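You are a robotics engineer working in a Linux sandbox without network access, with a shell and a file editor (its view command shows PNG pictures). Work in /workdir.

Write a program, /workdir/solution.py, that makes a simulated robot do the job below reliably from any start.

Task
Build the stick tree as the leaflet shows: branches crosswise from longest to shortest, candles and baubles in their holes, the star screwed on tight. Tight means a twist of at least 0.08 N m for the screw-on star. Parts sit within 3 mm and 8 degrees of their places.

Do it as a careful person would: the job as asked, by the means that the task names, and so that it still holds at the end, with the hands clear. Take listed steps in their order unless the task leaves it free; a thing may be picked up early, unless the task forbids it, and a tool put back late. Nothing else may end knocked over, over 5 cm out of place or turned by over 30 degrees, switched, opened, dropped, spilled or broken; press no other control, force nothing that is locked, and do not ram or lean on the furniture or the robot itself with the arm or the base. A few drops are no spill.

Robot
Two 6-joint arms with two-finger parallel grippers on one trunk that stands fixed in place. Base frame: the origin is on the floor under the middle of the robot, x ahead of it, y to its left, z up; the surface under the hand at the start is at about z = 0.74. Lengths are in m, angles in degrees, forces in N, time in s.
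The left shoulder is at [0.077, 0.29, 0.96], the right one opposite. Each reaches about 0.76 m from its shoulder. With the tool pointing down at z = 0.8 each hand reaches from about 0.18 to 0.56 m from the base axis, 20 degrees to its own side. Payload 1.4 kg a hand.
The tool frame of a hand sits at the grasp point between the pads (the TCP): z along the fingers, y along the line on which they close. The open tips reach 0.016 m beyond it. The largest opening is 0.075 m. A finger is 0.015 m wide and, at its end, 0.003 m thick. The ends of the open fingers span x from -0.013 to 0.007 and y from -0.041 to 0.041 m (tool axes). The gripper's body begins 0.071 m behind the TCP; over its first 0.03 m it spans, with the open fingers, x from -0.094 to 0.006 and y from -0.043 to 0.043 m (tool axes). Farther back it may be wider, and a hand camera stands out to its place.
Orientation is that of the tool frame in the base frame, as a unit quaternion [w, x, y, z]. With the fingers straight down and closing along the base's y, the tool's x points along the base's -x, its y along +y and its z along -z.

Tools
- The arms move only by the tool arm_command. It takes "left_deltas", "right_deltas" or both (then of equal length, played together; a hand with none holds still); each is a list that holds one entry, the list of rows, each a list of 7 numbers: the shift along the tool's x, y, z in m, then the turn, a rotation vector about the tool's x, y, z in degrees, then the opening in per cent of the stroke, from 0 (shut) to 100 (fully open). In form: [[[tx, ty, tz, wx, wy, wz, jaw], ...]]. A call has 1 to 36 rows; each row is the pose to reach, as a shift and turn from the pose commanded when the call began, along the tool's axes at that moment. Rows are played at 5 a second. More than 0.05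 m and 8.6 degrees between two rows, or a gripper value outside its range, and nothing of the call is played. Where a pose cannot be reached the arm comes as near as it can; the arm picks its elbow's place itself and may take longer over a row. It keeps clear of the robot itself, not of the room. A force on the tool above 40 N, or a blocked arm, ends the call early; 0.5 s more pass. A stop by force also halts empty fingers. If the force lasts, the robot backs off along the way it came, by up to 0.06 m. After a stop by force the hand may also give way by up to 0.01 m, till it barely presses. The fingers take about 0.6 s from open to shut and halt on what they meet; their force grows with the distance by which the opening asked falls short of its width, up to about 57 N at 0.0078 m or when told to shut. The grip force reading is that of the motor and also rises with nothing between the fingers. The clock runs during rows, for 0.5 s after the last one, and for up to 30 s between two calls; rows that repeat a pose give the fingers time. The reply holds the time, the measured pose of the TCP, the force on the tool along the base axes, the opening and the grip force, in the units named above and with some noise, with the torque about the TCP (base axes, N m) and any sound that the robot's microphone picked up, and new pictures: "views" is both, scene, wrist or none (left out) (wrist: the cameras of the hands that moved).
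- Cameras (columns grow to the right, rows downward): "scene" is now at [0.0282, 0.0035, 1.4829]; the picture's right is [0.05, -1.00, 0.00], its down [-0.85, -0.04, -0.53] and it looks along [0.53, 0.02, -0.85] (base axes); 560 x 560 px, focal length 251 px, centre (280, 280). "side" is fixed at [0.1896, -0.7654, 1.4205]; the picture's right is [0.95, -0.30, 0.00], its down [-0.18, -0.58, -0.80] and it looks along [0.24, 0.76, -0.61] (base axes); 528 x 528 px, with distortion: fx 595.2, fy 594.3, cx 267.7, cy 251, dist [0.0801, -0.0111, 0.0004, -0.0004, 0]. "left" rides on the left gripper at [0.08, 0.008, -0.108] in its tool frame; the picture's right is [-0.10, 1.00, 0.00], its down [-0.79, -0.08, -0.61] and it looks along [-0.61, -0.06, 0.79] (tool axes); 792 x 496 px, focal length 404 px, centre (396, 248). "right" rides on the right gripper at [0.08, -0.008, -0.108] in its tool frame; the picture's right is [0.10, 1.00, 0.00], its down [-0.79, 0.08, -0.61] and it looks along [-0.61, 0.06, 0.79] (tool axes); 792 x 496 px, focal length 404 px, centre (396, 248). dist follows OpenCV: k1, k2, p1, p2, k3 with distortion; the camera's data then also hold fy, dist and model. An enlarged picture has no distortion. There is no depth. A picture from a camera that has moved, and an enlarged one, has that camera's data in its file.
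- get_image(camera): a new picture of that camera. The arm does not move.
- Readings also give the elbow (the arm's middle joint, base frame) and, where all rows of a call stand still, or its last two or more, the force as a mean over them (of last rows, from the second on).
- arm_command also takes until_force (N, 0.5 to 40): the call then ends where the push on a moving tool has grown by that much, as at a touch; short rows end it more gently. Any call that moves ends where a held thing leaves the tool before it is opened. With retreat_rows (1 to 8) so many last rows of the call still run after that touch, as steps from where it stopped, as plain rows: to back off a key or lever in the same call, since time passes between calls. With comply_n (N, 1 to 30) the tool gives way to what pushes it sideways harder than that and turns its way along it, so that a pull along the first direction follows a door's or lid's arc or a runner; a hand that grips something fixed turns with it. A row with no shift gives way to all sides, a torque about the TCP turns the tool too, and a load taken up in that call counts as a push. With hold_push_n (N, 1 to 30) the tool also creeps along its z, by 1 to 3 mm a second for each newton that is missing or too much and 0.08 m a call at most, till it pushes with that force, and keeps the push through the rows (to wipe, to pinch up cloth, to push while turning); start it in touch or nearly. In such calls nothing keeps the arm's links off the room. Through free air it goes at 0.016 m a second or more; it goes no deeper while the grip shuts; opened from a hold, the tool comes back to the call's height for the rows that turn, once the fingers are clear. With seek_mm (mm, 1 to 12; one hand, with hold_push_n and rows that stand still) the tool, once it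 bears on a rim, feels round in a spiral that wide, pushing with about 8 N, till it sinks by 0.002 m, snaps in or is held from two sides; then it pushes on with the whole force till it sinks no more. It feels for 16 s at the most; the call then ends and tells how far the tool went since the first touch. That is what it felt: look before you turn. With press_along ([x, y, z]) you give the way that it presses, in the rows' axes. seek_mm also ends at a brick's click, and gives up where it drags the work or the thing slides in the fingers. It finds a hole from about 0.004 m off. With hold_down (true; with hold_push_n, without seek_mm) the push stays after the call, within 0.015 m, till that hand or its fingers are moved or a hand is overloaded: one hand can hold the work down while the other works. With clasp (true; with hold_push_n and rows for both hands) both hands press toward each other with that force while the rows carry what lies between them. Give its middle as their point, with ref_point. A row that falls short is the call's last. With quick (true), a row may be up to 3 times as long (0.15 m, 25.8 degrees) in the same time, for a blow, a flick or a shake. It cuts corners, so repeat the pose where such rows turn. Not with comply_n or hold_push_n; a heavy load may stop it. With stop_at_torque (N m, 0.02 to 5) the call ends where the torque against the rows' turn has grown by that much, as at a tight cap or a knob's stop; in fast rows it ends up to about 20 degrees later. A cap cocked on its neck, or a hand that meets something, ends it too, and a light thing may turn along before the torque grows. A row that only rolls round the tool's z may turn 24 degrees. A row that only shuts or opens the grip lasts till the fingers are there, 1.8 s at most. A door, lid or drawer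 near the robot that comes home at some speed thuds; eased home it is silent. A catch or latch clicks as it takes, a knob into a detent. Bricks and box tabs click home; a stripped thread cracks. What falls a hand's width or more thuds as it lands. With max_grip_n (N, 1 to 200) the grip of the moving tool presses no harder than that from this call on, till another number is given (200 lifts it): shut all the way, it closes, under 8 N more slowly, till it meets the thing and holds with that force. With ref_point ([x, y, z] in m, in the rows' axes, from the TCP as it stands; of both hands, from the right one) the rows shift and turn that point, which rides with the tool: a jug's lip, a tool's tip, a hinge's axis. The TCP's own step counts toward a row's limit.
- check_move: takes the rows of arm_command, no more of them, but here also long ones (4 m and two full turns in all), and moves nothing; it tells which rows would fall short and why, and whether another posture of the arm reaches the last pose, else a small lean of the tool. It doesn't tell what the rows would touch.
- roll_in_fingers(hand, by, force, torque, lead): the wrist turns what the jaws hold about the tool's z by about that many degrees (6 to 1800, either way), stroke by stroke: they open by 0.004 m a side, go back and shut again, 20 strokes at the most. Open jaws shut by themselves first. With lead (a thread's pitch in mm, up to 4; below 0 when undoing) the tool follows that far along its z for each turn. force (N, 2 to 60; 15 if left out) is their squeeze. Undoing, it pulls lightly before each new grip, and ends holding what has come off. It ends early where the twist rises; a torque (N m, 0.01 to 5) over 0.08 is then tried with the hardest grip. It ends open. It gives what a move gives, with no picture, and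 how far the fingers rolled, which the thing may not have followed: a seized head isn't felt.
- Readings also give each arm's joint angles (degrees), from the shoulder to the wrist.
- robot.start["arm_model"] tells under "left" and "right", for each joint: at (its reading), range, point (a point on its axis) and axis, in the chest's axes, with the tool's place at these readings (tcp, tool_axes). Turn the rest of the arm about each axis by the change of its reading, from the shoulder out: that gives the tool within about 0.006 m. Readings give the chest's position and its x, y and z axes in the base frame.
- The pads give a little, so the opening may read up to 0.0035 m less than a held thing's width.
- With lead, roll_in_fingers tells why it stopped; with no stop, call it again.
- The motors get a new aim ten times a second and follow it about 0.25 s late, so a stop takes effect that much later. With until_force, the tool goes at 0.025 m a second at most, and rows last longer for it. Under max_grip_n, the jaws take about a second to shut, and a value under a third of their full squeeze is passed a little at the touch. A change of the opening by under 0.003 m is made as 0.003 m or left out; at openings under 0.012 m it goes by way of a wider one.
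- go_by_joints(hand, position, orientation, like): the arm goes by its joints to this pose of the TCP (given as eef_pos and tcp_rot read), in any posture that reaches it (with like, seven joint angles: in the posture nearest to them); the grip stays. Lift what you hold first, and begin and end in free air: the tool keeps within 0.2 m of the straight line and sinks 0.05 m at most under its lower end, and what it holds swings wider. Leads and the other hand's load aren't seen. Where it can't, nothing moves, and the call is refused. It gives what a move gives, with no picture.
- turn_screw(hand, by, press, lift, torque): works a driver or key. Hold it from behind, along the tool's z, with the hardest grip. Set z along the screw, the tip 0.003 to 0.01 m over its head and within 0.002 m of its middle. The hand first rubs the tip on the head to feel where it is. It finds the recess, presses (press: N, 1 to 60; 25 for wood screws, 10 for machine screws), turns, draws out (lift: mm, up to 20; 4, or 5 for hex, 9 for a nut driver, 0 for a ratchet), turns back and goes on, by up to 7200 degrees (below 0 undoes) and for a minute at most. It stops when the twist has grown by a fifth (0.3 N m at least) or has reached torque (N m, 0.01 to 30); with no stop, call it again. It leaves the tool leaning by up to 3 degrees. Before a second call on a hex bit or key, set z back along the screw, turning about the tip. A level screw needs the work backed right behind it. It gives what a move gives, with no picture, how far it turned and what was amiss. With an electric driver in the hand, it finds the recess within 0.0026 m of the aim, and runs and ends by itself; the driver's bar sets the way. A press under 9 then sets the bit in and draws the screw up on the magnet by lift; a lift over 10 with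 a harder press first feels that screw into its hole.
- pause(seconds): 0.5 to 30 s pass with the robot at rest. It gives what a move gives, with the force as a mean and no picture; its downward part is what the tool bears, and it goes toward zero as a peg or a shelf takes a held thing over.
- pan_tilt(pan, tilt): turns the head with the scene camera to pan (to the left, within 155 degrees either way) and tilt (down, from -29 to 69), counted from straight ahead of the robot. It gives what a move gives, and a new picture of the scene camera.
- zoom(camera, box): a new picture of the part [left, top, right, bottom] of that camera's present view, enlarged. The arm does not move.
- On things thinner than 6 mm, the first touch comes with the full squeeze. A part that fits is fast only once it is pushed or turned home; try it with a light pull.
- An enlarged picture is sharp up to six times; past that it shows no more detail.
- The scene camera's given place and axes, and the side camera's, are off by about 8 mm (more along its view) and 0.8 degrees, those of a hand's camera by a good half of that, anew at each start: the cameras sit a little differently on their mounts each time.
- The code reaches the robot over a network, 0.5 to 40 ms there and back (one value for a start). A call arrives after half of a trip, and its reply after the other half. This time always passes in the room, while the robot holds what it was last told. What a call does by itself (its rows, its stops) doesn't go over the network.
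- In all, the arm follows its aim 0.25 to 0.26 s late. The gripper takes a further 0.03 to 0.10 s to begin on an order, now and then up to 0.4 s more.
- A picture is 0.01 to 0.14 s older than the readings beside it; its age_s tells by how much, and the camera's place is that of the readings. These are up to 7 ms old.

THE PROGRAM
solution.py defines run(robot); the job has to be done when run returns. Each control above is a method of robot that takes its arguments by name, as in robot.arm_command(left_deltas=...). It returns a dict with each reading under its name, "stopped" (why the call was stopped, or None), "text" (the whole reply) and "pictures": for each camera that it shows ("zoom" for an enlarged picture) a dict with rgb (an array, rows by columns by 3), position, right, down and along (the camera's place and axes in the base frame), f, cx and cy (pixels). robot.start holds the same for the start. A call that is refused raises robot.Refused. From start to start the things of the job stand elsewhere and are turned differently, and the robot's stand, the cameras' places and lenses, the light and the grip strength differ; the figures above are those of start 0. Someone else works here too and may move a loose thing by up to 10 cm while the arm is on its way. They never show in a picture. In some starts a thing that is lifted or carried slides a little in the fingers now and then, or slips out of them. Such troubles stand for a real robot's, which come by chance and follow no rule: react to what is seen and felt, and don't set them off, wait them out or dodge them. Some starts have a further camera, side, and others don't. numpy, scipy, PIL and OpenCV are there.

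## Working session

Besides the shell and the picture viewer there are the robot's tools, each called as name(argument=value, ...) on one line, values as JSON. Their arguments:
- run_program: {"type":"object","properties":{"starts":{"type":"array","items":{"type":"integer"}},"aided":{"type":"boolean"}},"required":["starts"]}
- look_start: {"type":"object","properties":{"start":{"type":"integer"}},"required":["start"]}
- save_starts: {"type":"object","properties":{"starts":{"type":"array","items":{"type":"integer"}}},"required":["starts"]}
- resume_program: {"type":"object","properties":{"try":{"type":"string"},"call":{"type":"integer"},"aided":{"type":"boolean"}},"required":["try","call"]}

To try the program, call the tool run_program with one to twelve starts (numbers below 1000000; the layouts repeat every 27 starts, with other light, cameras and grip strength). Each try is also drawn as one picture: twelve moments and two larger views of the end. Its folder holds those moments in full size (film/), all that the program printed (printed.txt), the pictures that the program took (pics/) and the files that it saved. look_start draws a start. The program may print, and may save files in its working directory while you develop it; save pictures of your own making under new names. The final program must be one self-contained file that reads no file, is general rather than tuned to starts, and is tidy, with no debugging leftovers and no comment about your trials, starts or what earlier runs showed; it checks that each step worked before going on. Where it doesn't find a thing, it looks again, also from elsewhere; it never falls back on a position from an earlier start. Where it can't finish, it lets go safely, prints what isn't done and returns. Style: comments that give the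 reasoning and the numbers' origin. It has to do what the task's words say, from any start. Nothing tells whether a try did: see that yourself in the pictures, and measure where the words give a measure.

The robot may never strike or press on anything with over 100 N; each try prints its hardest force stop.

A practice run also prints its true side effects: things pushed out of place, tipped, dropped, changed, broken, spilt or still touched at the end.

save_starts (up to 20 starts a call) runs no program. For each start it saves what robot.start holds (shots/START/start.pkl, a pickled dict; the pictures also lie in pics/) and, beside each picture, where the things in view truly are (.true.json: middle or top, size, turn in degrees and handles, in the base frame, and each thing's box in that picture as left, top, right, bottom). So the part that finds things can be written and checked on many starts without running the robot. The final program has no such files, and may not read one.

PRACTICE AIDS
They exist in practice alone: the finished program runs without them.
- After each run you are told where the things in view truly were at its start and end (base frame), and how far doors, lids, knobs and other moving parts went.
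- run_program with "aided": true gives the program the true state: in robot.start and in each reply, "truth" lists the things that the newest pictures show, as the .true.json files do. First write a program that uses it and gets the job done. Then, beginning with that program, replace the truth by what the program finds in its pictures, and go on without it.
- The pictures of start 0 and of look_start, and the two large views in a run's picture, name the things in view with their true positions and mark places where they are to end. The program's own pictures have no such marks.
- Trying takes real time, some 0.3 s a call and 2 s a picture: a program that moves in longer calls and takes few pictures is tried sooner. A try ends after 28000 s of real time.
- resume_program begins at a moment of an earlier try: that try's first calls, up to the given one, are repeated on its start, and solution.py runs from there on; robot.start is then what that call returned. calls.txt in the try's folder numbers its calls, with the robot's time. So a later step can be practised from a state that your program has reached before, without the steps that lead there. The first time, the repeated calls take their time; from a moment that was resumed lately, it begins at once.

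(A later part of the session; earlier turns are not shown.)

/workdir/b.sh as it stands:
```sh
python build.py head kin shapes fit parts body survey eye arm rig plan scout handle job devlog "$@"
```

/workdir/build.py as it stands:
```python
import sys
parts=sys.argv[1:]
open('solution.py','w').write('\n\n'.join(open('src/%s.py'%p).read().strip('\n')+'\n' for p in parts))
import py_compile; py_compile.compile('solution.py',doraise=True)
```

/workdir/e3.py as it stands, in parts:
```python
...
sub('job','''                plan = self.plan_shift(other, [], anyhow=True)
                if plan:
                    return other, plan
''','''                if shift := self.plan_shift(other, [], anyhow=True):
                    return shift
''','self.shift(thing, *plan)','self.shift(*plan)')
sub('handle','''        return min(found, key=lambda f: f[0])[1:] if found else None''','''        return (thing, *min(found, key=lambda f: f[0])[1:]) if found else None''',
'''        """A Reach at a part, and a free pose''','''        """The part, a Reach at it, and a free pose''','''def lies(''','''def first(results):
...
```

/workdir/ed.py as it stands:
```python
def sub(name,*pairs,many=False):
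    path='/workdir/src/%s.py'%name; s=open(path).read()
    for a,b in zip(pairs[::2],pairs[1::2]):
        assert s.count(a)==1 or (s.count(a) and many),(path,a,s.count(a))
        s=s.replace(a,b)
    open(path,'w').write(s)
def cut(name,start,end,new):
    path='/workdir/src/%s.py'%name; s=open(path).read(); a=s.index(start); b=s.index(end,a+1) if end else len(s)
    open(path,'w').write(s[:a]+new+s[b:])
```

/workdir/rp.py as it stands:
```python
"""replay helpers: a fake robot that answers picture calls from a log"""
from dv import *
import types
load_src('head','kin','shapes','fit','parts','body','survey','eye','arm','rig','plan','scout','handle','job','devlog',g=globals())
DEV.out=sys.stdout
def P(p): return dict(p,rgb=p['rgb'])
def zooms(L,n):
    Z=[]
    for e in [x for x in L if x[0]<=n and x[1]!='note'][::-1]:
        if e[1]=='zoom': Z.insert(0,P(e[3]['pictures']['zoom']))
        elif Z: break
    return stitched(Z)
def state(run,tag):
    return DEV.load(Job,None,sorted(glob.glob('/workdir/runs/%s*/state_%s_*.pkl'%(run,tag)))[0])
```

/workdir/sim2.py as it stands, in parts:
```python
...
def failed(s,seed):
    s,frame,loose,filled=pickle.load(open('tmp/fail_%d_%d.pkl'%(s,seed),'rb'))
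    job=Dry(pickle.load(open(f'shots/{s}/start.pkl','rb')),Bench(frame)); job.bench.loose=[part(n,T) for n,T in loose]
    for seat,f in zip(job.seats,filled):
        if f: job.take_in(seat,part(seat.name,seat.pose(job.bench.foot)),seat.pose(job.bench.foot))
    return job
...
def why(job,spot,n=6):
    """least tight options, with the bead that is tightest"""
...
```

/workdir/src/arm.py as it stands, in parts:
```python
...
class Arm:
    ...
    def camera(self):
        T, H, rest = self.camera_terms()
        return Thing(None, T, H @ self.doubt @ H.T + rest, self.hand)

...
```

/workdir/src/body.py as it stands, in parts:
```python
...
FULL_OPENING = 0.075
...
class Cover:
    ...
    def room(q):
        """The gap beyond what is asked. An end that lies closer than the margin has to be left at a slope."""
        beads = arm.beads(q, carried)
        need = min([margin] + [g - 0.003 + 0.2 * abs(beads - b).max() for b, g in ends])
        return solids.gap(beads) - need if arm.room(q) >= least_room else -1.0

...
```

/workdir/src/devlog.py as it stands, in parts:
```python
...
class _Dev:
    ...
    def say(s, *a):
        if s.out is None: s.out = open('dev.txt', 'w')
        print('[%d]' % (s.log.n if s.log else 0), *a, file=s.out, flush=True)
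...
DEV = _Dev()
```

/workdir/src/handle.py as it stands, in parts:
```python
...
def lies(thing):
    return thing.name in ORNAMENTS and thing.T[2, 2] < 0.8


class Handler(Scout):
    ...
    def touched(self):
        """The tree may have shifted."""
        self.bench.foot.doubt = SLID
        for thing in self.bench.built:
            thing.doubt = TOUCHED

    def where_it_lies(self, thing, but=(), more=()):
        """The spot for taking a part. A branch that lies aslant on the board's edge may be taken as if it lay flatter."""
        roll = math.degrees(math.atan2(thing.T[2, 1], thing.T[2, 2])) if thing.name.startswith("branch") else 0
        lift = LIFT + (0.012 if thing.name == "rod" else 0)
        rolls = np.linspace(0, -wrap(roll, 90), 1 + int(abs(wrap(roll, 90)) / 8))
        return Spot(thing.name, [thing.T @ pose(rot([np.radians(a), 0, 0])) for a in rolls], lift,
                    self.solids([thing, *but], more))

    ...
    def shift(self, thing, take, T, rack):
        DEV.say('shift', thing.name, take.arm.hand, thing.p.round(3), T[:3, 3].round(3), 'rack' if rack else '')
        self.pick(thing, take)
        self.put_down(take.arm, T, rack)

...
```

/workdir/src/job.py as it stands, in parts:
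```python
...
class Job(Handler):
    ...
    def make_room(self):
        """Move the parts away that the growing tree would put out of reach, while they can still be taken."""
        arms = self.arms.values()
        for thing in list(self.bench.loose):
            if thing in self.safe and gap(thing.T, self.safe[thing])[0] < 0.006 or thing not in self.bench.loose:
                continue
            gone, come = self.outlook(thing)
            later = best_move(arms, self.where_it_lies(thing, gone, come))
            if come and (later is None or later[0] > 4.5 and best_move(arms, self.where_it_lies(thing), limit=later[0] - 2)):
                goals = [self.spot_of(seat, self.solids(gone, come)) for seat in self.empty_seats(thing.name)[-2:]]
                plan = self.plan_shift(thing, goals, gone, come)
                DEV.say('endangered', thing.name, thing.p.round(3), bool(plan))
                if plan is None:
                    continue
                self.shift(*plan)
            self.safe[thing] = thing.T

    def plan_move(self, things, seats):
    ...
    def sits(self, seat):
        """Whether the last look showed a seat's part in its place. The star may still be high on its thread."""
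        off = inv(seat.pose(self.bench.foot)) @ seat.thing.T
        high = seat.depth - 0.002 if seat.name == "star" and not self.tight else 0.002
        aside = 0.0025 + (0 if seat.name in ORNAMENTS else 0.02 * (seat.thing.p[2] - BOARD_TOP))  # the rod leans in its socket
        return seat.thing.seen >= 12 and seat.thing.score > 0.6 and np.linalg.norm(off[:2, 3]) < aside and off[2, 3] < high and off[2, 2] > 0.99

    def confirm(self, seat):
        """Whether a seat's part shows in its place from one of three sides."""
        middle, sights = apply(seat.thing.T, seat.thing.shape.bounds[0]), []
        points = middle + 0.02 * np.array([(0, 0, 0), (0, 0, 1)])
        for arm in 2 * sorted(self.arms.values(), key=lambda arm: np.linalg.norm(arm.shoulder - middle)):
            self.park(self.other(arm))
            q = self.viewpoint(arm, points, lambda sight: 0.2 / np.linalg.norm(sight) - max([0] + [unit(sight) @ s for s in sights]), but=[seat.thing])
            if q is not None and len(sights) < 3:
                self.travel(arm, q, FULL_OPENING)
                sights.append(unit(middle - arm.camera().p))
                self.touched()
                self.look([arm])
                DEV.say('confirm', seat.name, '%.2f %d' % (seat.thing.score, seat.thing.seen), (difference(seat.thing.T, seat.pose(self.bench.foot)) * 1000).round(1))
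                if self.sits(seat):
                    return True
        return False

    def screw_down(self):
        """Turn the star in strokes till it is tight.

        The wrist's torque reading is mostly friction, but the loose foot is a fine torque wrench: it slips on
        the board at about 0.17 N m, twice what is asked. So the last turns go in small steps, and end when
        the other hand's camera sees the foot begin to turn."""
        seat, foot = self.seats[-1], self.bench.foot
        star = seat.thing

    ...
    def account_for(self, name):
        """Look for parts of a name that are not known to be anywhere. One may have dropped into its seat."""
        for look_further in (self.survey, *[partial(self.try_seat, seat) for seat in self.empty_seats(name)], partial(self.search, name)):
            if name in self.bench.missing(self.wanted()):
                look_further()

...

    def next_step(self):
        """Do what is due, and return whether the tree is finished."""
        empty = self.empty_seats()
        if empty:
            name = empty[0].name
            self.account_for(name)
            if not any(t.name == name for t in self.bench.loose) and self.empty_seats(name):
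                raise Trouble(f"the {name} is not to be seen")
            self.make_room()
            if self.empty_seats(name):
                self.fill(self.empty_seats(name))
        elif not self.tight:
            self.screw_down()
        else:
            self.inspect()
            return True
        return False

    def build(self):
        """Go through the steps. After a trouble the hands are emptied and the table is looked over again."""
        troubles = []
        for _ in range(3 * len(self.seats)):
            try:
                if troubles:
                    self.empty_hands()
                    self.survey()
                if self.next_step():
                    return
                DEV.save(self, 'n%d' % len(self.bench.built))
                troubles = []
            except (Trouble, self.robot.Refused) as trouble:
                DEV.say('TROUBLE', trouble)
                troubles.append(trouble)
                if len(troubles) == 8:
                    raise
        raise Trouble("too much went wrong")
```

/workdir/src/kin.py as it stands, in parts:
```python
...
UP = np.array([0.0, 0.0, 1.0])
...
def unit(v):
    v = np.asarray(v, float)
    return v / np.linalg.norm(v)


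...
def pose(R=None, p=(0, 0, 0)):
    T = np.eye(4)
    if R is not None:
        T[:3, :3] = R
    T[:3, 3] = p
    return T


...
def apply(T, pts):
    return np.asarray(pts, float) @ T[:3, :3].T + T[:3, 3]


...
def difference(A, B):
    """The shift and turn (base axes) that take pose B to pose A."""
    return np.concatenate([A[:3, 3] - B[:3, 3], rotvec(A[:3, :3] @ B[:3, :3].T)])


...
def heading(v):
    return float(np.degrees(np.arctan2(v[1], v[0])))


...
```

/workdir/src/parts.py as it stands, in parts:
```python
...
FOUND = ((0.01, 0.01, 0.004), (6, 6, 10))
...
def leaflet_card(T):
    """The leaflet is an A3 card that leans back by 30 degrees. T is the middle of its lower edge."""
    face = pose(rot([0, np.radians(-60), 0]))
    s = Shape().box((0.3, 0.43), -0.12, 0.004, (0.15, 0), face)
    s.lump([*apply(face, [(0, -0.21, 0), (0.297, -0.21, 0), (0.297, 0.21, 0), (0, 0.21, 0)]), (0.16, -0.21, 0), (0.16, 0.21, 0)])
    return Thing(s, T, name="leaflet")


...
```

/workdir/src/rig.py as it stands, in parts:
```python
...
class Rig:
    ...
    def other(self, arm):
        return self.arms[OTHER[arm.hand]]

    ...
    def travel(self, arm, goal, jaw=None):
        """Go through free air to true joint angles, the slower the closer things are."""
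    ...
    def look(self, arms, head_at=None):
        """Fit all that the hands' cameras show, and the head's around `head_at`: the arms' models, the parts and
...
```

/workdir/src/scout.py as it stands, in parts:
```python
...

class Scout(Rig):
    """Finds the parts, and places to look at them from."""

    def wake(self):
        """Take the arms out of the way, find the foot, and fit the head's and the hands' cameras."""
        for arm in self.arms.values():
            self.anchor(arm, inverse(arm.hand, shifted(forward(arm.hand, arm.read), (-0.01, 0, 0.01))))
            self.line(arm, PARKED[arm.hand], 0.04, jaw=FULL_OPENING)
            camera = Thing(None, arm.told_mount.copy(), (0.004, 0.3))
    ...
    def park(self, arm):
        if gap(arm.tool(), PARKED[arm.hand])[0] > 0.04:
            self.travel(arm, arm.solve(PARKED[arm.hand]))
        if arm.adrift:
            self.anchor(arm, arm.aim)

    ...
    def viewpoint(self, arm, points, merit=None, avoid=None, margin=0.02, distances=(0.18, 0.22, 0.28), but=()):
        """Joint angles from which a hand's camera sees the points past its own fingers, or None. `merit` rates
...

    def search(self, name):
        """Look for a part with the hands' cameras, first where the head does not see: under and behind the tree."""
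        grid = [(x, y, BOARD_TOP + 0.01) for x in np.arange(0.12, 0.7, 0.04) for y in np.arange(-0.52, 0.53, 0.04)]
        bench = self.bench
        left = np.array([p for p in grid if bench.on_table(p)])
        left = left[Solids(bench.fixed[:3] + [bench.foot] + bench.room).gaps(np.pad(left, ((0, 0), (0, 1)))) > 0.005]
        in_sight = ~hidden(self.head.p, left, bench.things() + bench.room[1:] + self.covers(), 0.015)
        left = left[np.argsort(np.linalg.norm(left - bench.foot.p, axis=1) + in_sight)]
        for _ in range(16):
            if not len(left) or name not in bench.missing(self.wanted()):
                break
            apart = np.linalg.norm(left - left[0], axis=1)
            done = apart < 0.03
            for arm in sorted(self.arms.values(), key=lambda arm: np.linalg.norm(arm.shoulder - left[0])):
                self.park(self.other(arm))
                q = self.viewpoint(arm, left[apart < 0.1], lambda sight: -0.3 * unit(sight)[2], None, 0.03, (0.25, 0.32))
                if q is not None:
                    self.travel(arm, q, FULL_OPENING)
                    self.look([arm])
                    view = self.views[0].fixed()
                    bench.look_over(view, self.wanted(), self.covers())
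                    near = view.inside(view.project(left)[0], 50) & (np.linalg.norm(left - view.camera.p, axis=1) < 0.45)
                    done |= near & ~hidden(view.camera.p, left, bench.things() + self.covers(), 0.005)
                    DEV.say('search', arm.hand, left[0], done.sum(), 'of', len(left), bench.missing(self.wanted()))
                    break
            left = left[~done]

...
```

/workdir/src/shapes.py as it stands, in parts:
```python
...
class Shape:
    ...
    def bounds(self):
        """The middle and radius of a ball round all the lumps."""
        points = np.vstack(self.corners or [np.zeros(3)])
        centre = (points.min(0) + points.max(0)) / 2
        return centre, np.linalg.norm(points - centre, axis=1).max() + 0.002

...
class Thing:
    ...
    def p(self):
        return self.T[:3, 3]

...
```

```bash
cd /workdir && export OMP_NUM_THREADS=1; python - <<'E'
from ed import *
cut('job','''        middle, sights = apply(seat.thing.T''','''    def screw_down''','''        for arm in self.sides_of(seat.thing):
            self.touched()
            self.look([arm])
            DEV.say('confirm', seat.name, '%.2f %d' % (seat.thing.score, seat.thing.seen), (difference(seat.thing.T, seat.pose(self.bench.foot)) * 1000).round(1))
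            if self.sits(seat):
                return True
        return False

''')
sub('scout','''    def search(self, name):''','''    def sides_of(self, thing):
        """Bring a hand's camera to a part from three sides in turn, and yield that arm each time."""
        middle, sights = apply(thing.T, thing.shape.bounds[0]), []

        def merit(sight):
            return 0.2 / np.linalg.norm(sight) - max([0] + [unit(sight) @ earlier for earlier in sights])

        for arm in 2 * sorted(self.arms.values(), key=lambda arm: np.linalg.norm(arm.shoulder - middle)):
            self.park(self.other(arm))
            q = self.viewpoint(arm, [middle, middle + 0.02 * UP], merit, but=[thing])
            if q is not None and len(sights) < 3:
                self.travel(arm, q, FULL_OPENING)
                sights.append(unit(middle - arm.camera().p))
                yield arm

    def examine(self, thing):
        """Measure a loose part from close by, and forget it if it is not there."""
        for arm in self.sides_of(thing):
            thing.doubt = FOUND
            self.look([arm])
            DEV.say('examine', thing.name, thing.p.round(3), '%.2f %d' % (thing.score, thing.seen), 'up %.2f' % thing.T[2, 2], undecided(thing))
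            if thing.score > 0.65 and not undecided(thing):
                return
        if thing.score < 0.45:
            self.bench.loose.remove(thing)

    def search(self, name):''',
'''class Scout(Rig):''','''def undecided(thing):
    """Whether the views so far leave it open if a bauble stands or lies. One clear view gives some 30 votes."""
    return thing.found_from is not None and (np.ndim(thing.votes) == 0 or abs(thing.votes[0] - thing.votes[1:].max()) < 25)


class Scout(Rig):''')
sub('job','''            self.account_for(name)
''','''            self.account_for(name)
            for thing in list(self.bench.loose):
                if undecided(thing) and thing not in self.safe or thing.name == name and afresh:
                    self.examine(thing)
''','''    def next_step(self):
        """Do what is due, and return whether the tree is finished."""''','''    def next_step(self, afresh):
        """Do what is due, and return whether the tree is finished. `afresh` measures the parts for it anew."""''',
'self.next_step():','self.next_step(len(troubles) > 1):',
'''                if plan is None:
                    continue
                self.shift(*plan)
            self.safe[thing] = thing.T
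''','''                if plan:
                    self.shift(*plan)
                elif len(self.bench.built) < 5:  # the parts that leave the table first may open a way
                    continue
            self.safe[thing] = thing.T
''')
E
sh b.sh xa; python sim2.py "[20]" 0 0; cat > t68.py <<'E'
from sim2 import *
job=failed(20,20); job.bench.room.append(leaflet_card(job.bench.frame@pose(None,(.25,.2,-.009))))
for t in job.bench.loose: print(t.name,t.p.round(3),round(heading(t.T[:,0])),t.T[2,:3].round(2))
t=[t for t in job.bench.loose if t.name=='branch 2'][0]
sp=job.where_it_lies(t); why(job,sp)
E
python t68.py;  cat tmp/s2a.txt
```

```text
20 [0.4  0.05] FAIL there is no way to take the branch 2 [[-0.198, -0.271, 0.001, 88]]  8 s (5)
candle [0.522 0.215 0.751] 0 [0. 0. 1.]
candle [0.522 0.27  0.751] 0 [0. 0. 1.]
candle [ 0.522 -0.17   0.751] 0 [0. 0. 1.]
candle [ 0.522 -0.115  0.751] 0 [0. 0. 1.]
branch 2 [ 0.201 -0.221  0.75 ] 88 [0. 0. 1.]
branch 3 [ 0.339 -0.212  0.759] -90 [0. 0. 1.]
branch 4 [0.459 0.312 0.759] -90 [0. 0. 1.]
branch 5 [0.287 0.329 0.759] 96 [0. 0. 1.]
branch 6 [ 0.45  -0.275  0.759] -91 [-0.  0.  1.]
branch 7 [ 0.442 -0.117  0.759] -143 [-0.  0.  1.]
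branch 8 [0.39  0.394 0.759] -134 [-0.  0.  1.]
bauble [0.36  0.159 0.749] 101 [0. 0. 1.]
bauble [ 0.444 -0.181  0.749] 166 [0. 0. 1.]
bauble [0.356 0.308 0.749] 44 [0. 0. 1.]
star [0.549 0.187 0.748] 126 [-0.  1.  0.]
bauble [ 0.255 -0.308  0.749] 109 [0. 0. 1.]
   left az -92 p 90 ytilt-90 room -0 hc 3.6 rank 0 [-4.  3.  0.] g/need -12.19 at1 gap -0.0204 [  2.  16. -19.] [ 0.253 -0.175  0.734] [ -51.  110.   57. -169.  -88.  117.]
   left az -92 p 90 ytilt-90 room 2 hc 3.7 rank 0 [-55.   2.   0.] g/need -12.19 at1 gap -0.0204 [  2.  16. -19.] [ 0.247 -0.118  0.734] [ -47.   89.   10. -176.  -85.   98.]
   left az -92 p 90 ytilt-90 room 6 hc 3.7 rank 0 [-17.   2.   0.] g/need -12.19 at1 gap -0.0204 [  2.  16. -19.] [ 0.246 -0.156  0.734] [ -50.   91.   20. -166.  -82.   95.]
   left az -92 p 90 ytilt-90 room 4 hc 3.5 rank 0 [-40.   2.   0.] g/need -12.19 at1 gap -0.0204 [  1.  16. -19.] [ 0.246 -0.133  0.734] [ -48.   90.   13. -172.  -84.   96.]
   left az -92 p 90 ytilt-90 room 7 hc 3.8 rank 0 [-5.  2.  0.] g/need -12.19 at1 gap -0.0204 [  2.  16. -19.] [ 0.245 -0.168  0.734] [ -51.   93.   23. -163.  -81.   94.]
   left az -92 p 90 ytilt-90 room -2 hc 3.9 rank 0 [-67.   2.   0.] g/need -12.19 at1 gap -0.0204 [  2.  16. -19.] [ 0.247 -0.106  0.734] [ -46.   89.    8. -180.  -86.   99.]
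0 [0.45 0.  ] ok 9:5 19 s (3)
```

```bash
cd /workdir && export OMP_NUM_THREADS=1; ps aux | grep sim2 | head -3; cat tmp/s2a.txt
python -m pyflakes solution.py 2>/dev/null | head
```

```text
agent     2913  0.0  0.0   4320  2644 ?        S    07:02   0:00 grep sim2
0 [0.45 0.  ] ok 9:5 19 s (3)
1 [0.45 0.  ] ok mv:baubleR 9:5 mv:bauble 34 s (7)
```

run_program(starts=[0,9,18,2], aided=true)

```text
start 0: the program ran to its end; ended at 2075 s after 1366 calls; force stops 0; side effects: none; picture: runs/025_start0/film.png
truly, at the start (base frame, m): square trunk rod middle [0.574, 0.075, 0.855], turned -90.0 degrees; tree branch middle [0.449, 0.262, 0.759], turned -90.0 degrees; tree branch middle [0.509, -0.262, 0.759], turned -90.0 degrees; tree branch middle [0.394, -0.296, 0.759], turned 101.0 degrees; tree branch middle [0.505, 0.351, 0.759], turned -88.0 degrees; tree branch middle [0.308, 0.357, 0.759], turned -131.0 degrees; tree branch middle [0.41, -0.091, 0.759], turned 5.0 degrees; tree branch middle [0.3, -0.312, 0.759], turned -50.0 degrees; tree branch middle [0.282, -0.012, 0.759], turned -54.0 degrees; wooden candle middle [0.572, 0.165, 0.783], turned -90.0 degrees; wooden candle middle [0.572, -0.165, 0.783], turned -90.0 degrees; wooden candle middle [0.572, 0.22, 0.783], turned -90.0 degrees; wooden candle middle [0.572, -0.22, 0.783], turned -90.0 degrees; wooden bauble middle [0.593, -0.043, 0.764], turned -40.0 degrees; wooden bauble middle [0.603, -0.222, 0.755], turned 79.0 degrees; wooden bauble middle [0.4, 0.227, 0.764], turned 155.0 degrees
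truly, at the end (base frame, m): square trunk rod middle [0.447, -0.001, 0.875], turned -90.0 degrees; tree branch middle [0.448, -0.001, 0.819], turned -90.0 degrees; tree branch middle [0.447, -0.001, 0.839], turned 180.0 degrees; tree branch middle [0.447, -0.002, 0.859], turned 90.0 degrees; tree branch middle [0.447, -0.001, 0.879], turned 0.0 degrees; tree branch middle [0.447, -0.001, 0.899], turned 90.0 degrees; tree branch middle [0.447, -0.002, 0.919], turned 1.0 degrees; tree branch middle [0.446, -0.002, 0.939], turned 91.0 degrees; tree branch middle [0.446, -0.002, 0.959], turned 1.0 degrees; wooden candle middle [0.346, -0.001, 0.868], turned -78.0 degrees; wooden candle middle [0.447, 0.113, 0.848], turned -110.0 degrees; wooden candle middle [0.549, -0.001, 0.868], turned -162.0 degrees; wooden candle middle [0.449, -0.115, 0.848], turned -19.0 degrees; wooden bauble middle [0.447, -0.065, 0.911], turned -29.0 degrees; wooden bauble middle [0.446, 0.063, 0.911], turned 26.0 degrees; wooden bauble middle [0.395, -0.003, 0.931], turned 13.0 degrees
FAILED the fingers missed the star ['star']

start 9: the program ran to its end; ended at 729 s after 368 calls; force stops 0; side effects: none; picture: runs/025_start9/film.png
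truly, at the start (base frame, m): square trunk rod middle [0.574, 0.025, 0.855], turned -90.0 degrees; tree branch middle [0.427, 0.317, 0.759], turned 87.0 degrees; tree branch middle [0.515, -0.27, 0.759], turned 94.0 degrees; tree branch middle [0.389, -0.312, 0.759], turned -90.0 degrees; tree branch middle [0.509, 0.212, 0.759], turned -90.0 degrees; tree branch middle [0.303, 0.277, 0.759], turned 84.0 degrees; tree branch middle [0.449, -0.312, 0.759], turned -90.0 degrees; tree branch middle [0.306, -0.32, 0.759], turned -161.0 degrees; tree branch middle [0.308, 0.03, 0.759], turned 59.0 degrees; wooden candle middle [0.572, 0.115, 0.783], turned -90.0 degrees; wooden candle middle [0.572, -0.215, 0.783], turned -90.0 degrees; wooden candle middle [0.572, 0.17, 0.783], turned -90.0 degrees; wooden candle middle [0.572, -0.27, 0.783], turned -90.0 degrees; wooden bauble middle [0.536, -0.091, 0.764], turned 45.0 degrees; wooden bauble middle [0.65, -0.388, 0.748], turned -104.0 degrees; wooden bauble middle [0.381, 0.255, 0.764], turned -115.0 degrees
truly, at the end (base frame, m): square trunk rod middle [0.354, -0.086, 0.755], turned -173.0 degrees; tree branch middle [0.427, 0.317, 0.759], turned 87.0 degrees; tree branch middle [0.515, -0.27, 0.759], turned 94.0 degrees; tree branch middle [0.389, -0.312, 0.759], turned -90.0 degrees; tree branch middle [0.509, 0.212, 0.759], turned -90.0 degrees; tree branch middle [0.303, 0.277, 0.759], turned 84.0 degrees; tree branch middle [0.449, -0.312, 0.759], turned -90.0 degrees; tree branch middle [0.306, -0.32, 0.759], turned -161.0 degrees; tree branch middle [0.308, 0.03, 0.759], turned 59.0 degrees; wooden candle middle [0.572, 0.115, 0.783], turned -90.0 degrees; wooden candle middle [0.572, -0.215, 0.783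], turned -90.0 degrees; wooden candle middle [0.572, 0.17, 0.783], turned -90.0 degrees; wooden candle middle [0.572, -0.27, 0.783], turned -90.0 degrees; wooden bauble middle [0.536, -0.091, 0.764], turned 45.0 degrees; wooden bauble middle [0.65, -0.388, 0.748], turned -104.0 degrees; wooden bauble middle [0.381, 0.255, 0.764], turned -115.0 degrees
FAILED the rod is not to be seen ['rod', 'branch 1', 'branch 2', 'branch 3', 'branch 4', 'branch 5', 'branch 6', 'branch 7', 'branch 8', 'candle', 'candle', 'candle', 'candle', 'bauble', 'bauble', 'bauble', 'bauble', 'star']

start 18: the program ran to its end; ended at 1913 s after 1189 calls; force stops 0; side effects: none; picture: runs/025_start18/film.png
truly, at the start (base frame, m): square trunk rod middle [0.624, 0.025, 0.855], turned -90.0 degrees; tree branch middle [0.499, 0.212, 0.759], turned -90.0 degrees; tree branch middle [0.559, -0.312, 0.759], turned -90.0 degrees; tree branch middle [0.439, -0.312, 0.759], turned -90.0 degrees; tree branch middle [0.559, 0.212, 0.759], turned -90.0 degrees; tree branch middle [0.36, 0.05, 0.759], turned 131.0 degrees; tree branch middle [0.331, -0.172, 0.759], turned 123.0 degrees; tree branch middle [0.346, -0.295, 0.759], turned 7.0 degrees; tree branch middle [0.388, 0.176, 0.759], turned -57.0 degrees; wooden candle middle [0.622, 0.115, 0.783], turned -90.0 degrees; wooden candle middle [0.622, -0.215, 0.783], turned -90.0 degrees; wooden candle middle [0.622, 0.17, 0.783], turned -90.0 degrees; wooden candle middle [0.622, -0.27, 0.783], turned -90.0 degrees; wooden bauble middle [0.45, 0.085, 0.764], turned -122.0 degrees; wooden bauble middle [0.611, -0.18, 0.764], turned 83.0 degrees; wooden bauble middle [0.418, 0.322, 0.764], turned 50.0 degrees
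truly, at the end (base frame, m): square trunk rod middle [0.5, -0.049, 0.875], turned -89.0 degrees; tree branch middle [0.499, -0.049, 0.819], turned -92.0 degrees; tree branch middle [0.499, -0.049, 0.839], turned 0.0 degrees; tree branch middle [0.5, -0.049, 0.859], turned 90.0 degrees; tree branch middle [0.5, -0.049, 0.879], turned 1.0 degrees; tree branch middle [0.5, -0.049, 0.899], turned 94.0 degrees; tree branch middle [0.5, -0.048, 0.919], turned -177.0 degrees; tree branch middle [0.5, -0.049, 0.939], turned 92.0 degrees; tree branch middle [0.5, -0.049, 0.959], turned 2.0 degrees; wooden candle middle [0.496, -0.163, 0.848], turned -72.0 degrees; wooden candle middle [0.601, -0.049, 0.868], turned -21.0 degrees; wooden candle middle [0.502, 0.065, 0.848], turned -164.0 degrees; wooden candle middle [0.398, -0.05, 0.868], turned -92.0 degrees; wooden bauble middle [0.406, -0.126, 0.757], turned 20.0 degrees; wooden bauble middle [0.449, -0.051, 0.931], turned 48.0 degrees; wooden bauble middle [0.496, 0.016, 0.911], turned -9.0 degrees
FAILED there is no way to take the bauble ['bauble', 'star']

start 2: the program ran to its end; ended at 2037 s after 1049 calls; force stops 0; side effects: none; picture: runs/025_start2/film.png
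truly, at the start (base frame, m): square trunk rod middle [0.574, 0.125, 0.855], turned -90.0 degrees; tree branch middle [0.362, 0.426, 0.759], turned -95.0 degrees; tree branch middle [0.534, -0.24, 0.759], turned -90.0 degrees; tree branch middle [0.389, -0.212, 0.759], turned -90.0 degrees; tree branch middle [0.515, 0.238, 0.759], turned 79.0 degrees; tree branch middle [0.281, 0.393, 0.759], turned -105.0 degrees; tree branch middle [0.449, -0.212, 0.759], turned -90.0 degrees; tree branch middle [0.306, 0.067, 0.759], turned 61.0 degrees; tree branch middle [0.515, 0.445, 0.759], turned -177.0 degrees; wooden candle middle [0.572, 0.215, 0.783], turned -90.0 degrees; wooden candle middle [0.572, -0.115, 0.783], turned -90.0 degrees; wooden candle middle [0.572, 0.27, 0.783], turned -90.0 degrees; wooden candle middle [0.572, -0.17, 0.783], turned -90.0 degrees; wooden bauble middle [0.542, 0.404, 0.757], turned 66.0 degrees; wooden bauble middle [0.61, -0.18, 0.755], turned -12.0 degrees; wooden bauble middle [0.38, 0.218, 0.764], turned -91.0 degrees
truly, at the end (base frame, m): square trunk rod middle [0.449, 0.051, 0.875], turned -92.0 degrees; tree branch middle [0.45, 0.051, 0.819], turned 89.0 degrees; tree branch middle [0.45, 0.051, 0.839], turned 178.0 degrees; tree branch middle [0.45, 0.051, 0.859], turned -92.0 degrees; tree branch middle [0.449, 0.051, 0.879], turned -180.0 degrees; tree branch middle [0.449, 0.051, 0.899], turned 89.0 degrees; tree branch middle [0.449, 0.051, 0.919], turned 178.0 degrees; tree branch middle [0.448, 0.051, 0.939], turned 88.0 degrees; tree branch middle [0.448, 0.051, 0.959], turned 178.0 degrees; wooden candle middle [0.349, 0.054, 0.868], turned -96.0 degrees; wooden candle middle [0.451, 0.165, 0.848], turned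 173.0 degrees; wooden candle middle [0.552, 0.048, 0.868], turned 172.0 degrees; wooden candle middle [0.449, -0.063, 0.848], turned -27.0 degrees; wooden bauble middle [0.388, -0.097, 0.76], turned -65.0 degrees; wooden bauble middle [0.61, -0.18, 0.755], turned -12.0 degrees; wooden bauble middle [0.38, 0.218, 0.764], turned -91.0 degrees
FAILED the bauble is not where it was ['bauble', 'bauble', 'bauble', 'bauble', 'star']
```

```bash
cd /workdir; for s in 0 9; do echo == $s; grep -v -E "settle|travel|calib|   held|line up|lowered|survey|saved" runs/025_start$s/dev.txt | cut -c1-170 | tail -n +4 | awk -v s=$s '{ if (s==0) { if ($0 !~ /pick branch|lifted|gripped|at grip|carried branch/ || NR>135) print } else print }' | head -130; done
```

```text
== 0
[44] endangered star [0.6   0.022 0.757] True
[44] shift star left [0.6   0.022 0.757] [0.376 0.319 0.757] 
[46] pick star score 0.94 seen 78 moved 0.0049 0.5 up -0.04
[48] pick star score 0.91 seen 78 moved 0.0006 0.2 up -0.04
[50] pick star score 0.94 seen 82 moved 0.0005 0.1 up -0.04
[60] carried star score 0.86 slid 0.0007 0.5 cost 1.9 play 0.008
[65] put down star score 0.91 off 0.0037 2.1 
[65] fetch rod 0 left cost 4.1 play 0.008 0.008 hold [-11.   0. 101.] [ 0.97  0.   -0.26]
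[67] pick rod score 0.99 seen 71 moved 0.0027 1.0 up 1.00
[69] pick rod score 1.00 seen 78 moved 0.0005 0.2 up 1.00
[76] carried rod score 0.98 slid 0.0000 0.0 cost 1.4 play 0.008
[94] left rod 0.97 188 [ 0.2  0.2 -0.1  0.7  1.6 -1. ] foot [ 0.  -0.8  0.   0.   0.  -3.2]
[94] fetch branch 1 1 left cost 4.7 play 0.004 0.008 hold [-65.   0.   8.] [ 0.57  0.   -0.82]
[97] TROUBLE the branch 1 is not where it was
[102] fetch branch 1 1 left cost 4.5 play 0.004 0.008 hold [-65.   0.   8.] [ 0.57  0.   -0.82]
[132] left branch 1 0.97 123 [ 0.4  0.1  0.   0.3  1.1 -3.6] foot [ 0.  -0.7  0.  -0.1  0.   4.2]
[132] fetch branch 2 2 right cost 4.9 play 0.004 0.008 hold [-65.   0.   8.] [ 0.57  0.   -0.82]
[165] left branch 2 0.97 99 [ 0.2  0.9 -0.2  3.  -1.2 10.4] foot [ 0.3 -0.6  0.  -0.1  0.  -8.1]
[165] fetch branch 3 3 left cost 4.5 play 0.008 0.008 hold [-66.   0.   7.] [ 0.67  0.   -0.74]
[203] left branch 3 0.99 116 [ 0.3 -0.2  0.1 -1.7  0.6 -4.5] foot [ 0.  -0.8  0.  -0.1  0.   2.2]
[203] fetch branch 4 4 left cost 4.3 play 0.008 0.008 hold [-78.   0.   9.] [ 0.47  0.   -0.88]
[238] left branch 4 0.99 83 [ 0.5 -0.3 -0.1  3.8  0.8 -1.8] foot [-1.3 -0.6  0.1 -0.1  0.  -2.1]
[238] fetch branch 5 5 left cost 5.4 play 0.008 0.008 hold [-15.   0.   8.] [ 0.57  0.   -0.82]
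[267] left branch 5 0.88 93 [-0.8 -0.8 -0.1 -0.5  6.8  1.7] foot [-1.3 -0.6  0.1 -0.1  0.  -2.1]
[267] fetch branch 6 6 right cost 3.1 play 0.008 0.008 hold [-39.   0.   7.] [ 0.67  0.   -0.74]
[299] left branch 6 1.00 78 [-0.4  0.2 -0.1  0.   2.   1. ] foot [-0.6 -0.4  0.2 -0.1  0.1 -0.4]
[299] fetch branch 7 7 right cost 5.1 play 0.004 0.008 hold [21.  0.  7.] [ 0.67  0.   -0.74]
[327] left branch 7 0.88 128 [-0.6 -1.  -0.3  2.4  2.  -1.9] foot [-0.6 -0.4  0.2 -0.1  0.1 -0.4]
[327] fetch branch 8 8 left cost 5.0 play 0.002 0.008 hold [20.  0.  6.] [ 0.77  0.   -0.64]
[356] left branch 8 1.00 144 [ 0.2 -0.1 -0.1  2.7  1.6 12.1] foot [-0.3 -0.5  0.2 -0.1  0.  -9.2]
[356] fetch candle 9 left cost 5.6 play 0.008 0.002 hold [-10.   0.  51.] [ 0.77  0.   -0.64]
[359] pick candle score 0.86 seen 44 moved 0.0016 1.2 up 1.00
[361] pick candle score 0.94 seen 49 moved 0.0002 0.2 up 1.00
[369] carried candle score 0.86 slid 0.0003 1.8 cost 3.8 play 0.002
[378] tip [-0.2 -0.3 10.7] scores 0.77 0.97 carrier [0. 5.] 0.11758792500476122
[383] left candle 0.92 68 [ 0.2  0.3  0.4 -0.5 -3.7  8. ] foot [ 0.3  0.1  0.2 -0.1  0.  -9.2]
[383] fetch candle 10 left cost 2.8 play 0.008 0.008 hold [-9.  0. 53.] [ 0.64  0.   -0.77]
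[386] pick candle score 0.86 seen 43 moved 0.0008 1.3 up 1.00
[388] pick candle score 0.91 seen 47 moved 0.0004 3.5 up 1.00
[396] carried candle score 0.76 slid 0.0023 0.3 cost 1.2 play 0.008
[411] tip [-0.2 -0.6 11.7] scores 0.90 0.95 carrier [ 8. -7.] -0.4535930061241043
[427] tip [-0.2 -0.1  8.7] scores 0.81 0.94 carrier [ 7. -8.] -0.30316876942949833
[432] left candle 0.92 77 [-0.  -0.2  0.3 14.4  5.6  0.7] foot [ -1.4  -0.8   0.3  -0.1  -0.  -18. ]
[432] fetch candle 11 right cost 5.3 play 0.008 0.002 hold [-10.   0.  51.] [ 0.77  0.   -0.64]
[435] pick candle score 0.97 seen 44 moved 0.0008 0.3 up 1.00
[437] pick candle score 0.98 seen 48 moved 0.0001 0.1 up 1.00
[444] carried candle score 0.79 slid 0.0003 0.3 cost 2.9 play 0.002
[484] tip [ 0.1 -0.2  9.8] scores 0.91 0.96 carrier [-1. 18.] 90.7227300817376
[489] left candle 0.94 79 [-0.1 -0.1  0.2  0.6 12.4  2.7] foot [-0.8 -0.2  0.1 -0.2 -0.1  0.6]
[489] fetch candle 12 right cost 3.0 play 0.008 0.008 hold [-9.  0. 53.] [ 0.64  0.   -0.77]
[492] pick candle score 0.91 seen 42 moved 0.0011 1.4 up 1.00
[494] pick candle score 0.93 seen 46 moved 0.0005 2.1 up 1.00
[502] carried candle score 0.95 slid 0.0008 1.8 cost 1.2 play 0.008
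[514] tip [-0.5  0.5  9.5] scores 0.89 0.99 carrier [ 3. 22.] 90.61311830952788
[519] left candle 0.95 70 [  0.1   0.1   0.4  -0.  -20.2  -3.2] foot [-1.1 -1.3  0.  -0.1 -0.1  0.2]
[519] fetch bauble 13 left cost 5.9 play 0.008 0.004 hold [-6.  0. 32.] [ 0.54  0.   -0.84]
[522] pick bauble score 0.95 seen 22 moved 0.0038 0.5 up 1.00
[524] pick bauble score 0.95 seen 24 moved 0.0003 0.2 up 1.00
[532] carried bauble score 0.44 slid 0.0005 0.2 cost 3.4 play 0.004
[548] tip [-0.4  0.6  8.1] scores 0.33 1.00 carrier [-3.  9.] 0.6040953029441267
[556] TROUBLE the bauble or the branch 6 is not where it should be
[562] carried bauble score 0.68 slid 0.0103 23.9 cost 2.8 play 0.002
[564] carried bauble score 0.58 slid 0.0028 6.5 cost 2.7 play 0.002
[566] carried bauble score 0.73 slid 0.0005 1.5 cost 2.5 play 0.002
[574] tip [ 1.   1.5 11.2] scores 0.73 0.98 carrier [0. 0.] 0.002085321117192507
[585] TROUBLE the bauble or the rack is not where it should be
[589] carried bauble score 0.66 slid 0.0022 8.0 cost 3.5 play 0.002
[591] carried bauble score 0.66 slid 0.0004 0.5 cost 3.0 play 0.002
[622] tip [ -7.  -12.2  13.5] scores 0.73 0.98 carrier [0. 0.] 0.002085321117192507
[624] TROUBLE the bauble or the rack is not where it should be
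[627] carried bauble score 0.61 slid 0.0004 0.8 cost 1.8 play 0.008
[632] put down bauble score 0.26 off 0.0030 0.0 
[638] examine bauble [ 0.6   -0.052  0.748] 0.96 26 up 1.00 False
[640] examine bauble [ 0.478 -0.376  0.748] 0.95 24 up 1.00 False
[642] examine bauble [ 0.609 -0.232  0.74 ] 0.83 15 up 1.00 False
[645] examine bauble [0.462 0.326 0.75 ] 0.81 24 up 0.27 False
[645] fetch bauble 14 left cost 8.9 play 0.004 0.008 hold [-10.   0.  27.] [ 0.94  0.   -0.34]
[647] pick bauble score 0.86 seen 23 moved 0.0018 3.8 up 0.33
[649] pick bauble score 0.83 seen 24 moved 0.0014 1.1 up 0.32
[652] at grip [ 0.6  0.5 -0.5] opening 0.0273 asked 0.027
[653] gripped 0.0168 0.019
[655] lifted 0.55 21 grip off [  -0.8    0.1  -11.8   -0.1 -457.1   -0.8]
[655] TROUBLE the bauble sits badly in the fingers
[658] carried bauble score 0.67 slid 0.0004 0.3 cost 2.1 play 0.008
[663] put down bauble score 0.82 off 0.0062 3.8 
[669] examine bauble [ 0.601 -0.051  0.748] 0.94 25 up 1.00 False
[671] examine bauble [ 0.479 -0.375  0.747] 0.95 24 up 1.00 False
[673] examine bauble [ 0.61  -0.231  0.739] 0.82 16 up 1.00 False
[676] examine bauble [0.46  0.269 0.752] 0.94 25 up 0.23 False
[676] fetch bauble 14 left cost 5.3 play 0.004 0.008 hold [-11.   0.  24.] [ 0.94  0.   -0.34]
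[678] pick bauble score 0.72 seen 28 moved 0.0004 2.2 up 0.22
[680] pick bauble score 0.75 seen 31 moved 0.0012 1.4 up 0.21
[683] at grip [1.1 0.3 0.6] opening 0.0269 asked 0.027
[684] gripped 0.0168 0.019
[686] lifted 0.44 25 grip off [  3.    0.  -10.4  -1.3 421.7   8.6]
[689] carried bauble score 0.28 slid 0.0000 0.0 cost 4.6 play 0.008
[692] TROUBLE the bauble or the branch 6 is not where it should be
[697] carried bauble score 0.17 slid 0.0000 0.0 cost 1.7 play 0.008
[702] put down bauble score 0.92 off 0.0072 29.7 
[708] examine bauble [ 0.601 -0.05   0.748] 0.95 25 up 1.00 False
[710] examine bauble [ 0.48  -0.375  0.747] 0.94 24 up 1.00 False
[712] examine bauble [ 0.608 -0.232  0.74 ] 0.75 16 up 1.00 False
[715] examine bauble [0.314 0.164 0.75 ] 0.95 27 up 0.31 False
[715] fetch bauble 14 left cost 3.7 play 0.008 0.008 hold [-11.   0.  24.] [ 0.94  0.   -0.34]
[717] pick bauble score 0.92 seen 25 moved 0.0021 2.4 up 0.29
[719] pick bauble score 0.93 seen 30 moved 0.0002 1.2 up 0.28
[722] at grip [ 0.7 -0.7  0.6] opening 0.0347 asked 0.035
[723] gripped 0.0171 0.019
[725] lifted 0.79 24 grip off [-0.7  0.1 -1.1 -5.9 -9.6 15.3]
[728] carried bauble score 0.72 slid 0.0011 1.3 cost 1.5 play 0.008
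[762] tip [-0.6 -0.1  7.1] scores 0.55 0.97 carrier [-1.  4.] 1.2378677157118616
[767] left bauble 0.61 31 [ 0.  -0.1  0.1  6.3  0.5 -0.7] foot [-1.  -0.4  0.1 -0.3 -0.1  5.5]
[767] fetch bauble 13 right cost 6.0 play 0.008 0.004 hold [-6. -0. 32.] [ 0.54  0.   -0.84]
[770] pick bauble score 0.95 seen 22 moved 0.0024 0.4 up 1.00
[772] pick bauble score 0.96 seen 24 moved 0.0004 0.1 up 1.00
[776] at grip [ 0.7  1.  -0.6] opening 0.035 asked 0.035
[777] gripped 0.0168 0.019
[779] lifted 0.90 20 grip off [  2.5   0.7  -1.1 -23.9  64.1   9.6]
[781] carried bauble score 0.63 slid 0.0006 0.5 cost 2.5 play 0.004
[799] tip [-0.2 -0.7 10.1] scores 0.55 0.95 carrier [-3. -5.] 3.0454326166174264
[804] left bauble 0.55 22 [-0.1 -0.1 -0.1 -3.4  0.6 -1.4] foot [-1.  -0.4  0.1 -0.3 -0.1  5.5]
[807] confirm bauble 0.77 13 [ -0.4  -0.1  -0.1 -22.7   1.3  -0.1]
[807] fetch bauble 15 right cost 9.9 play 0.0006 0.004 hold [-5.  0. 33.] [ 0.42  0.   -0.91]
[809] pick bauble score 0.94 seen 21 moved 0.0024 1.5 up 1.00
[811] pick bauble score 0.93 seen 23 moved 0.0003 1.0 up 1.00
[814] at grip [ 0.7  0.4 -0.5] opening 0.022 asked 0.0226
[815] gripped 0.0164 0.019
[817] lifted 0.79 17 grip off [ -0.9  -0.3   0.5  -0.4 -10.8   1. ]
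[819] carried bauble score 1.00 slid 0.0003 0.9 cost 3.8 play 0.004
[831] tip [-5.7 -5.2  9.6] scores 0.19 0.83 carrier [ -2. -14.] 90.48754896291355
== 9
[46] examine bauble [ 0.444 -0.483  0.743] 0.19 23 up 0.30 True
[49] examine bauble [ 0.444 -0.483  0.743] 0.12 24 up 0.30 True
[50] endangered branch 6 [ 0.441 -0.317  0.749] False
[50] endangered branch 3 [ 0.378 -0.323  0.748] False
[50] endangered star [ 0.315 -0.227  0.75 ] False
[50] endangered bauble [ 0.626 -0.374  0.737] False
[50] fetch rod 0 left cost 4.1 play 0.008 0.008 hold [-11.   0. 101.] [ 0.97  0.   -0.26]
[52] pick rod score 0.62 seen 97 moved 0.0000 0.0 up 1.00
[52] TROUBLE the rod is not where it was
[62] examine bauble [ 0.619 -0.39   0.743] 0.88 25 up 0.32 True
[65] examine bauble [ 0.621 -0.392  0.74 ] 1.00 26 up 0.26 True
[68] examine bauble [ 0.441 -0.459  0.74 ] 0.90 26 up 0.28 True
[71] examine bauble [ 0.437 -0.462  0.741] 0.72 25 up 0.26 False
[71] endangered star [ 0.318 -0.229  0.753] False
[71] endangered bauble [ 0.62  -0.391  0.743] False
[71] fetch rod 0 right cost 4.2 play 0.008 0.008 hold [-11.   0. 126.] [ 0.97  0.   -0.26]
[73] pick rod score 0.98 seen 59 moved 0.0027 1.0 up 1.00
[75] pick rod score 0.98 seen 64 moved 0.0020 0.6 up 1.00
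[77] at grip [ 0.2 -0.2  1.4] opening 0.0281 asked 0.028
[78] gripped 0.0112 0.012
[80] lifted 1.00 34 grip off [-0.6 -0.2 -0.9  6.5 -0.4  1.6]
[82] carried rod score 0.98 slid 0.0004 0.3 cost 1.1 play 0.008
[93] JAM
[103] JAM
[113] JAM
[126] JAM
[127] TROUBLE the rod jams
[130] TROUBLE there is no place for the rod
[133] carried rod score 0.95 slid 0.0003 0.2 cost 4.2 play 0.004
[138] put down rod score 0.96 off 0.0024 0.9 
[147] examine rod [0.328 0.021 0.756] 1.00 100 up 0.00 False
[149] examine bauble [ 0.441 -0.458  0.743] 0.81 26 up 0.20 True
[152] examine bauble [ 0.437 -0.461  0.742] 0.69 27 up 0.24 True
[153] endangered star [ 0.318 -0.229  0.753] False
[153] fetch rod 0 right cost 8.0 play 0.004 0.008 hold [-11.   0. 124.] [ 1.    0.   -0.09]
[155] pick rod score 0.90 seen 41 moved 0.0032 2.1 up -0.02
[155] TROUBLE the rod lies otherwise than it seemed
[165] examine rod [0.329 0.021 0.756] 1.00 104 up 0.00 False
[165] endangered star [ 0.318 -0.231  0.753] False
[165] fetch rod 0 left cost 12.3 play 0.0006 0.008 hold [-11.   0. 122.] [1.   0.   0.09]
[168] pick rod score 0.78 seen 50 moved 0.0083 3.8 up -0.06
[168] TROUBLE the rod lies otherwise than it seemed
[181] try seat 0
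[183] confirm rod 0.19 123 [ 0.5  0.2  0.  -0.   0.  -1.8]
[186] confirm rod 0.20 93 [ 0.5  0.2  0.  -0.   0.  -0. ]
[189] confirm rod 0.06 62 [ 0.5  0.2  0.  -0.   0.  -0. ]
[192] search right [ 0.44  -0.12   0.759] 40 of 308 ['rod', 'branch 4']
[194] search right [ 0.52  -0.08   0.759] 17 of 268 ['rod', 'branch 4']
[196] search right [ 0.36  -0.12   0.759] 27 of 251 ['rod', 'branch 1', 'branch 4']
[198] search right [ 0.48  -0.16   0.759] 8 of 224 ['rod', 'branch 1', 'branch 4']
[201] search left [0.32  0.04  0.759] 6 of 216 ['rod', 'branch 1', 'branch 3']
[204] search right [ 0.48  -0.2    0.759] 4 of 210 ['rod', 'branch 1', 'branch 3', 'branch 7']
[206] search right [ 0.28  -0.     0.759] 17 of 206 ['rod', 'branch 3', 'branch 7', 'candle']
[209] search left [0.28  0.04  0.759] 1 of 189 ['rod', 'branch 3', 'candle']
[211] search left [0.6   0.04  0.759] 3 of 188 ['rod', 'branch 2', 'candle', 'candle']
[214] search right [ 0.36  -0.24   0.759] 17 of 185 ['rod', 'branch 2', 'branch 7', 'candle']
[216] search right [ 0.52  -0.24   0.759] 9 of 168 ['rod', 'branch 2']
[219] search left [0.48  0.16  0.759] 11 of 159 ['rod', 'branch 2', 'branch 7']
[222] search right [ 0.44  -0.28   0.759] 6 of 148 ['rod', 'branch 2', 'branch 7', 'branch 8']
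[224] search right [ 0.52  -0.28   0.759] 3 of 142 ['rod', 'branch 2', 'branch 8']
[227] search left [0.4   0.2   0.759] 18 of 139 ['rod', 'branch 2', 'candle', 'candle', 'bauble']
[229] search left [0.48  0.2   0.759] 4 of 121 ['rod', 'branch 2', 'candle', 'candle', 'bauble']
[232] examine bauble [ 0.62  -0.325  0.738] 0.01 27 up 1.00 True
[235] examine bauble [ 0.62  -0.325  0.738] 0.25 7 up 1.00 True
[238] examine bauble [ 0.62  -0.325  0.738] 0.01 28 up 1.00 True
[239] TROUBLE the rod is not to be seen
[251] try seat 0
[253] confirm rod 0.22 126 [-0.3  1.1  0.  -0.  -0.   2.1]
[256] confirm rod 0.13 96 [-0.3  1.1  0.  -0.  -0.  -0. ]
[259] confirm rod 0.29 59 [-0.3  1.1  0.  -0.  -0.  -0. ]
[262] search right [ 0.44  -0.12   0.759] 45 of 308 ['rod', 'branch 1']
[265] search left [0.44  0.04  0.759] 26 of 263 ['rod', 'branch 1', 'branch 6']
[268] search right [ 0.52  -0.08   0.759] 8 of 237 ['rod', 'branch 1', 'branch 6']
[270] search right [ 0.48  -0.16   0.759] 13 of 229 ['rod', 'branch 1', 'branch 6']
[272] search right [ 0.32  -0.12   0.759] 15 of 216 ['rod']
[275] search left [0.32  0.04  0.759] 13 of 201 ['rod', 'branch 5', 'bauble']
[278] search right [ 0.48  -0.2    0.759] 9 of 188 ['rod', 'branch 5', 'bauble']
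[280] search right [ 0.28  -0.     0.759] 4 of 179 ['rod', 'branch 5', 'bauble']
[283] search left [0.28  0.04  0.759] 1 of 175 ['rod', 'branch 5', 'bauble']
[286] search right [ 0.44  -0.24   0.759] 6 of 174 ['rod', 'branch 5', 'branch 7', 'bauble']
[288] search right [ 0.48  -0.24   0.759] 4 of 168 ['rod', 'branch 5', 'bauble']
[290] search right [ 0.36  -0.24   0.759] 6 of 164 ['rod', 'branch 5', 'candle', 'bauble']
[293] search left [0.48  0.16  0.759] 11 of 158 ['rod', 'branch 3', 'branch 5', 'branch 7']
[296] search right [ 0.44  -0.28   0.759] 1 of 147 ['rod', 'branch 5', 'branch 7', 'branch 8']
[298] search right [ 0.36  -0.28   0.759] 2 of 146 ['rod', 'branch 5']
[300] search right [ 0.52  -0.28   0.759] 1 of 144 ['rod', 'branch 5']
[302] examine bauble [ 0.431 -0.456  0.74 ] 0.75 24 up 0.29 True
[305] examine bauble [ 0.429 -0.46   0.742] 0.67 26 up 0.27 False
[308] examine bauble [0.369 0.258 0.749] 0.14 18 up 1.00 True
[311] examine bauble [0.368 0.258 0.748] 0.96 28 up 1.00 False
[314] examine bauble [0.635 0.27  0.743] 0.42 9 up 0.31 True
[317] examine bauble [0.635 0.27  0.743] 0.00 0 up 0.31 True
[320] examine bauble [0.635 0.27  0.743] 0.10 13 up 0.31 True
[321] TROUBLE the rod is not to be seen
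[333] try seat 0
[335] confirm rod 0.23 123 [-0.1 -0.3 -0.   0.  -0.   0.5]
[338] confirm rod 0.14 102 [-0.1 -0.3 -0.   0.   0.   0. ]
[341] confirm rod 0.17 61 [-0.1 -0.3 -0.   0.   0.   0. ]
[344] search right [ 0.44  -0.12   0.759] 32 of 308 ['rod', 'branch 6']
[346] search right [ 0.52  -0.08   0.759] 24 of 276 ['rod', 'branch 6']
[348] search right [ 0.36  -0.12   0.759] 18 of 252 ['rod', 'branch 4']
[350] search right [ 0.48  -0.16   0.759] 4 of 234 ['branch 4']
[352] examine bauble [ 0.443 -0.443  0.742] 0.29 26 up 0.30 True
[355] examine bauble [ 0.443 -0.443  0.742] 0.25 5 up 0.30 True
[358] examine bauble [ 0.443 -0.443  0.742] 0.25 27 up 0.30 True
[361] examine rod [0.56  0.027 0.749] 0.07 110 up 1.00 False
[364] examine rod [0.56  0.027 0.749] 0.17 84 up 1.00 False
[367] examine rod [0.56  0.027 0.749] 0.13 77 up 1.00 False
[368] TROUBLE the rod is not to be seen
```

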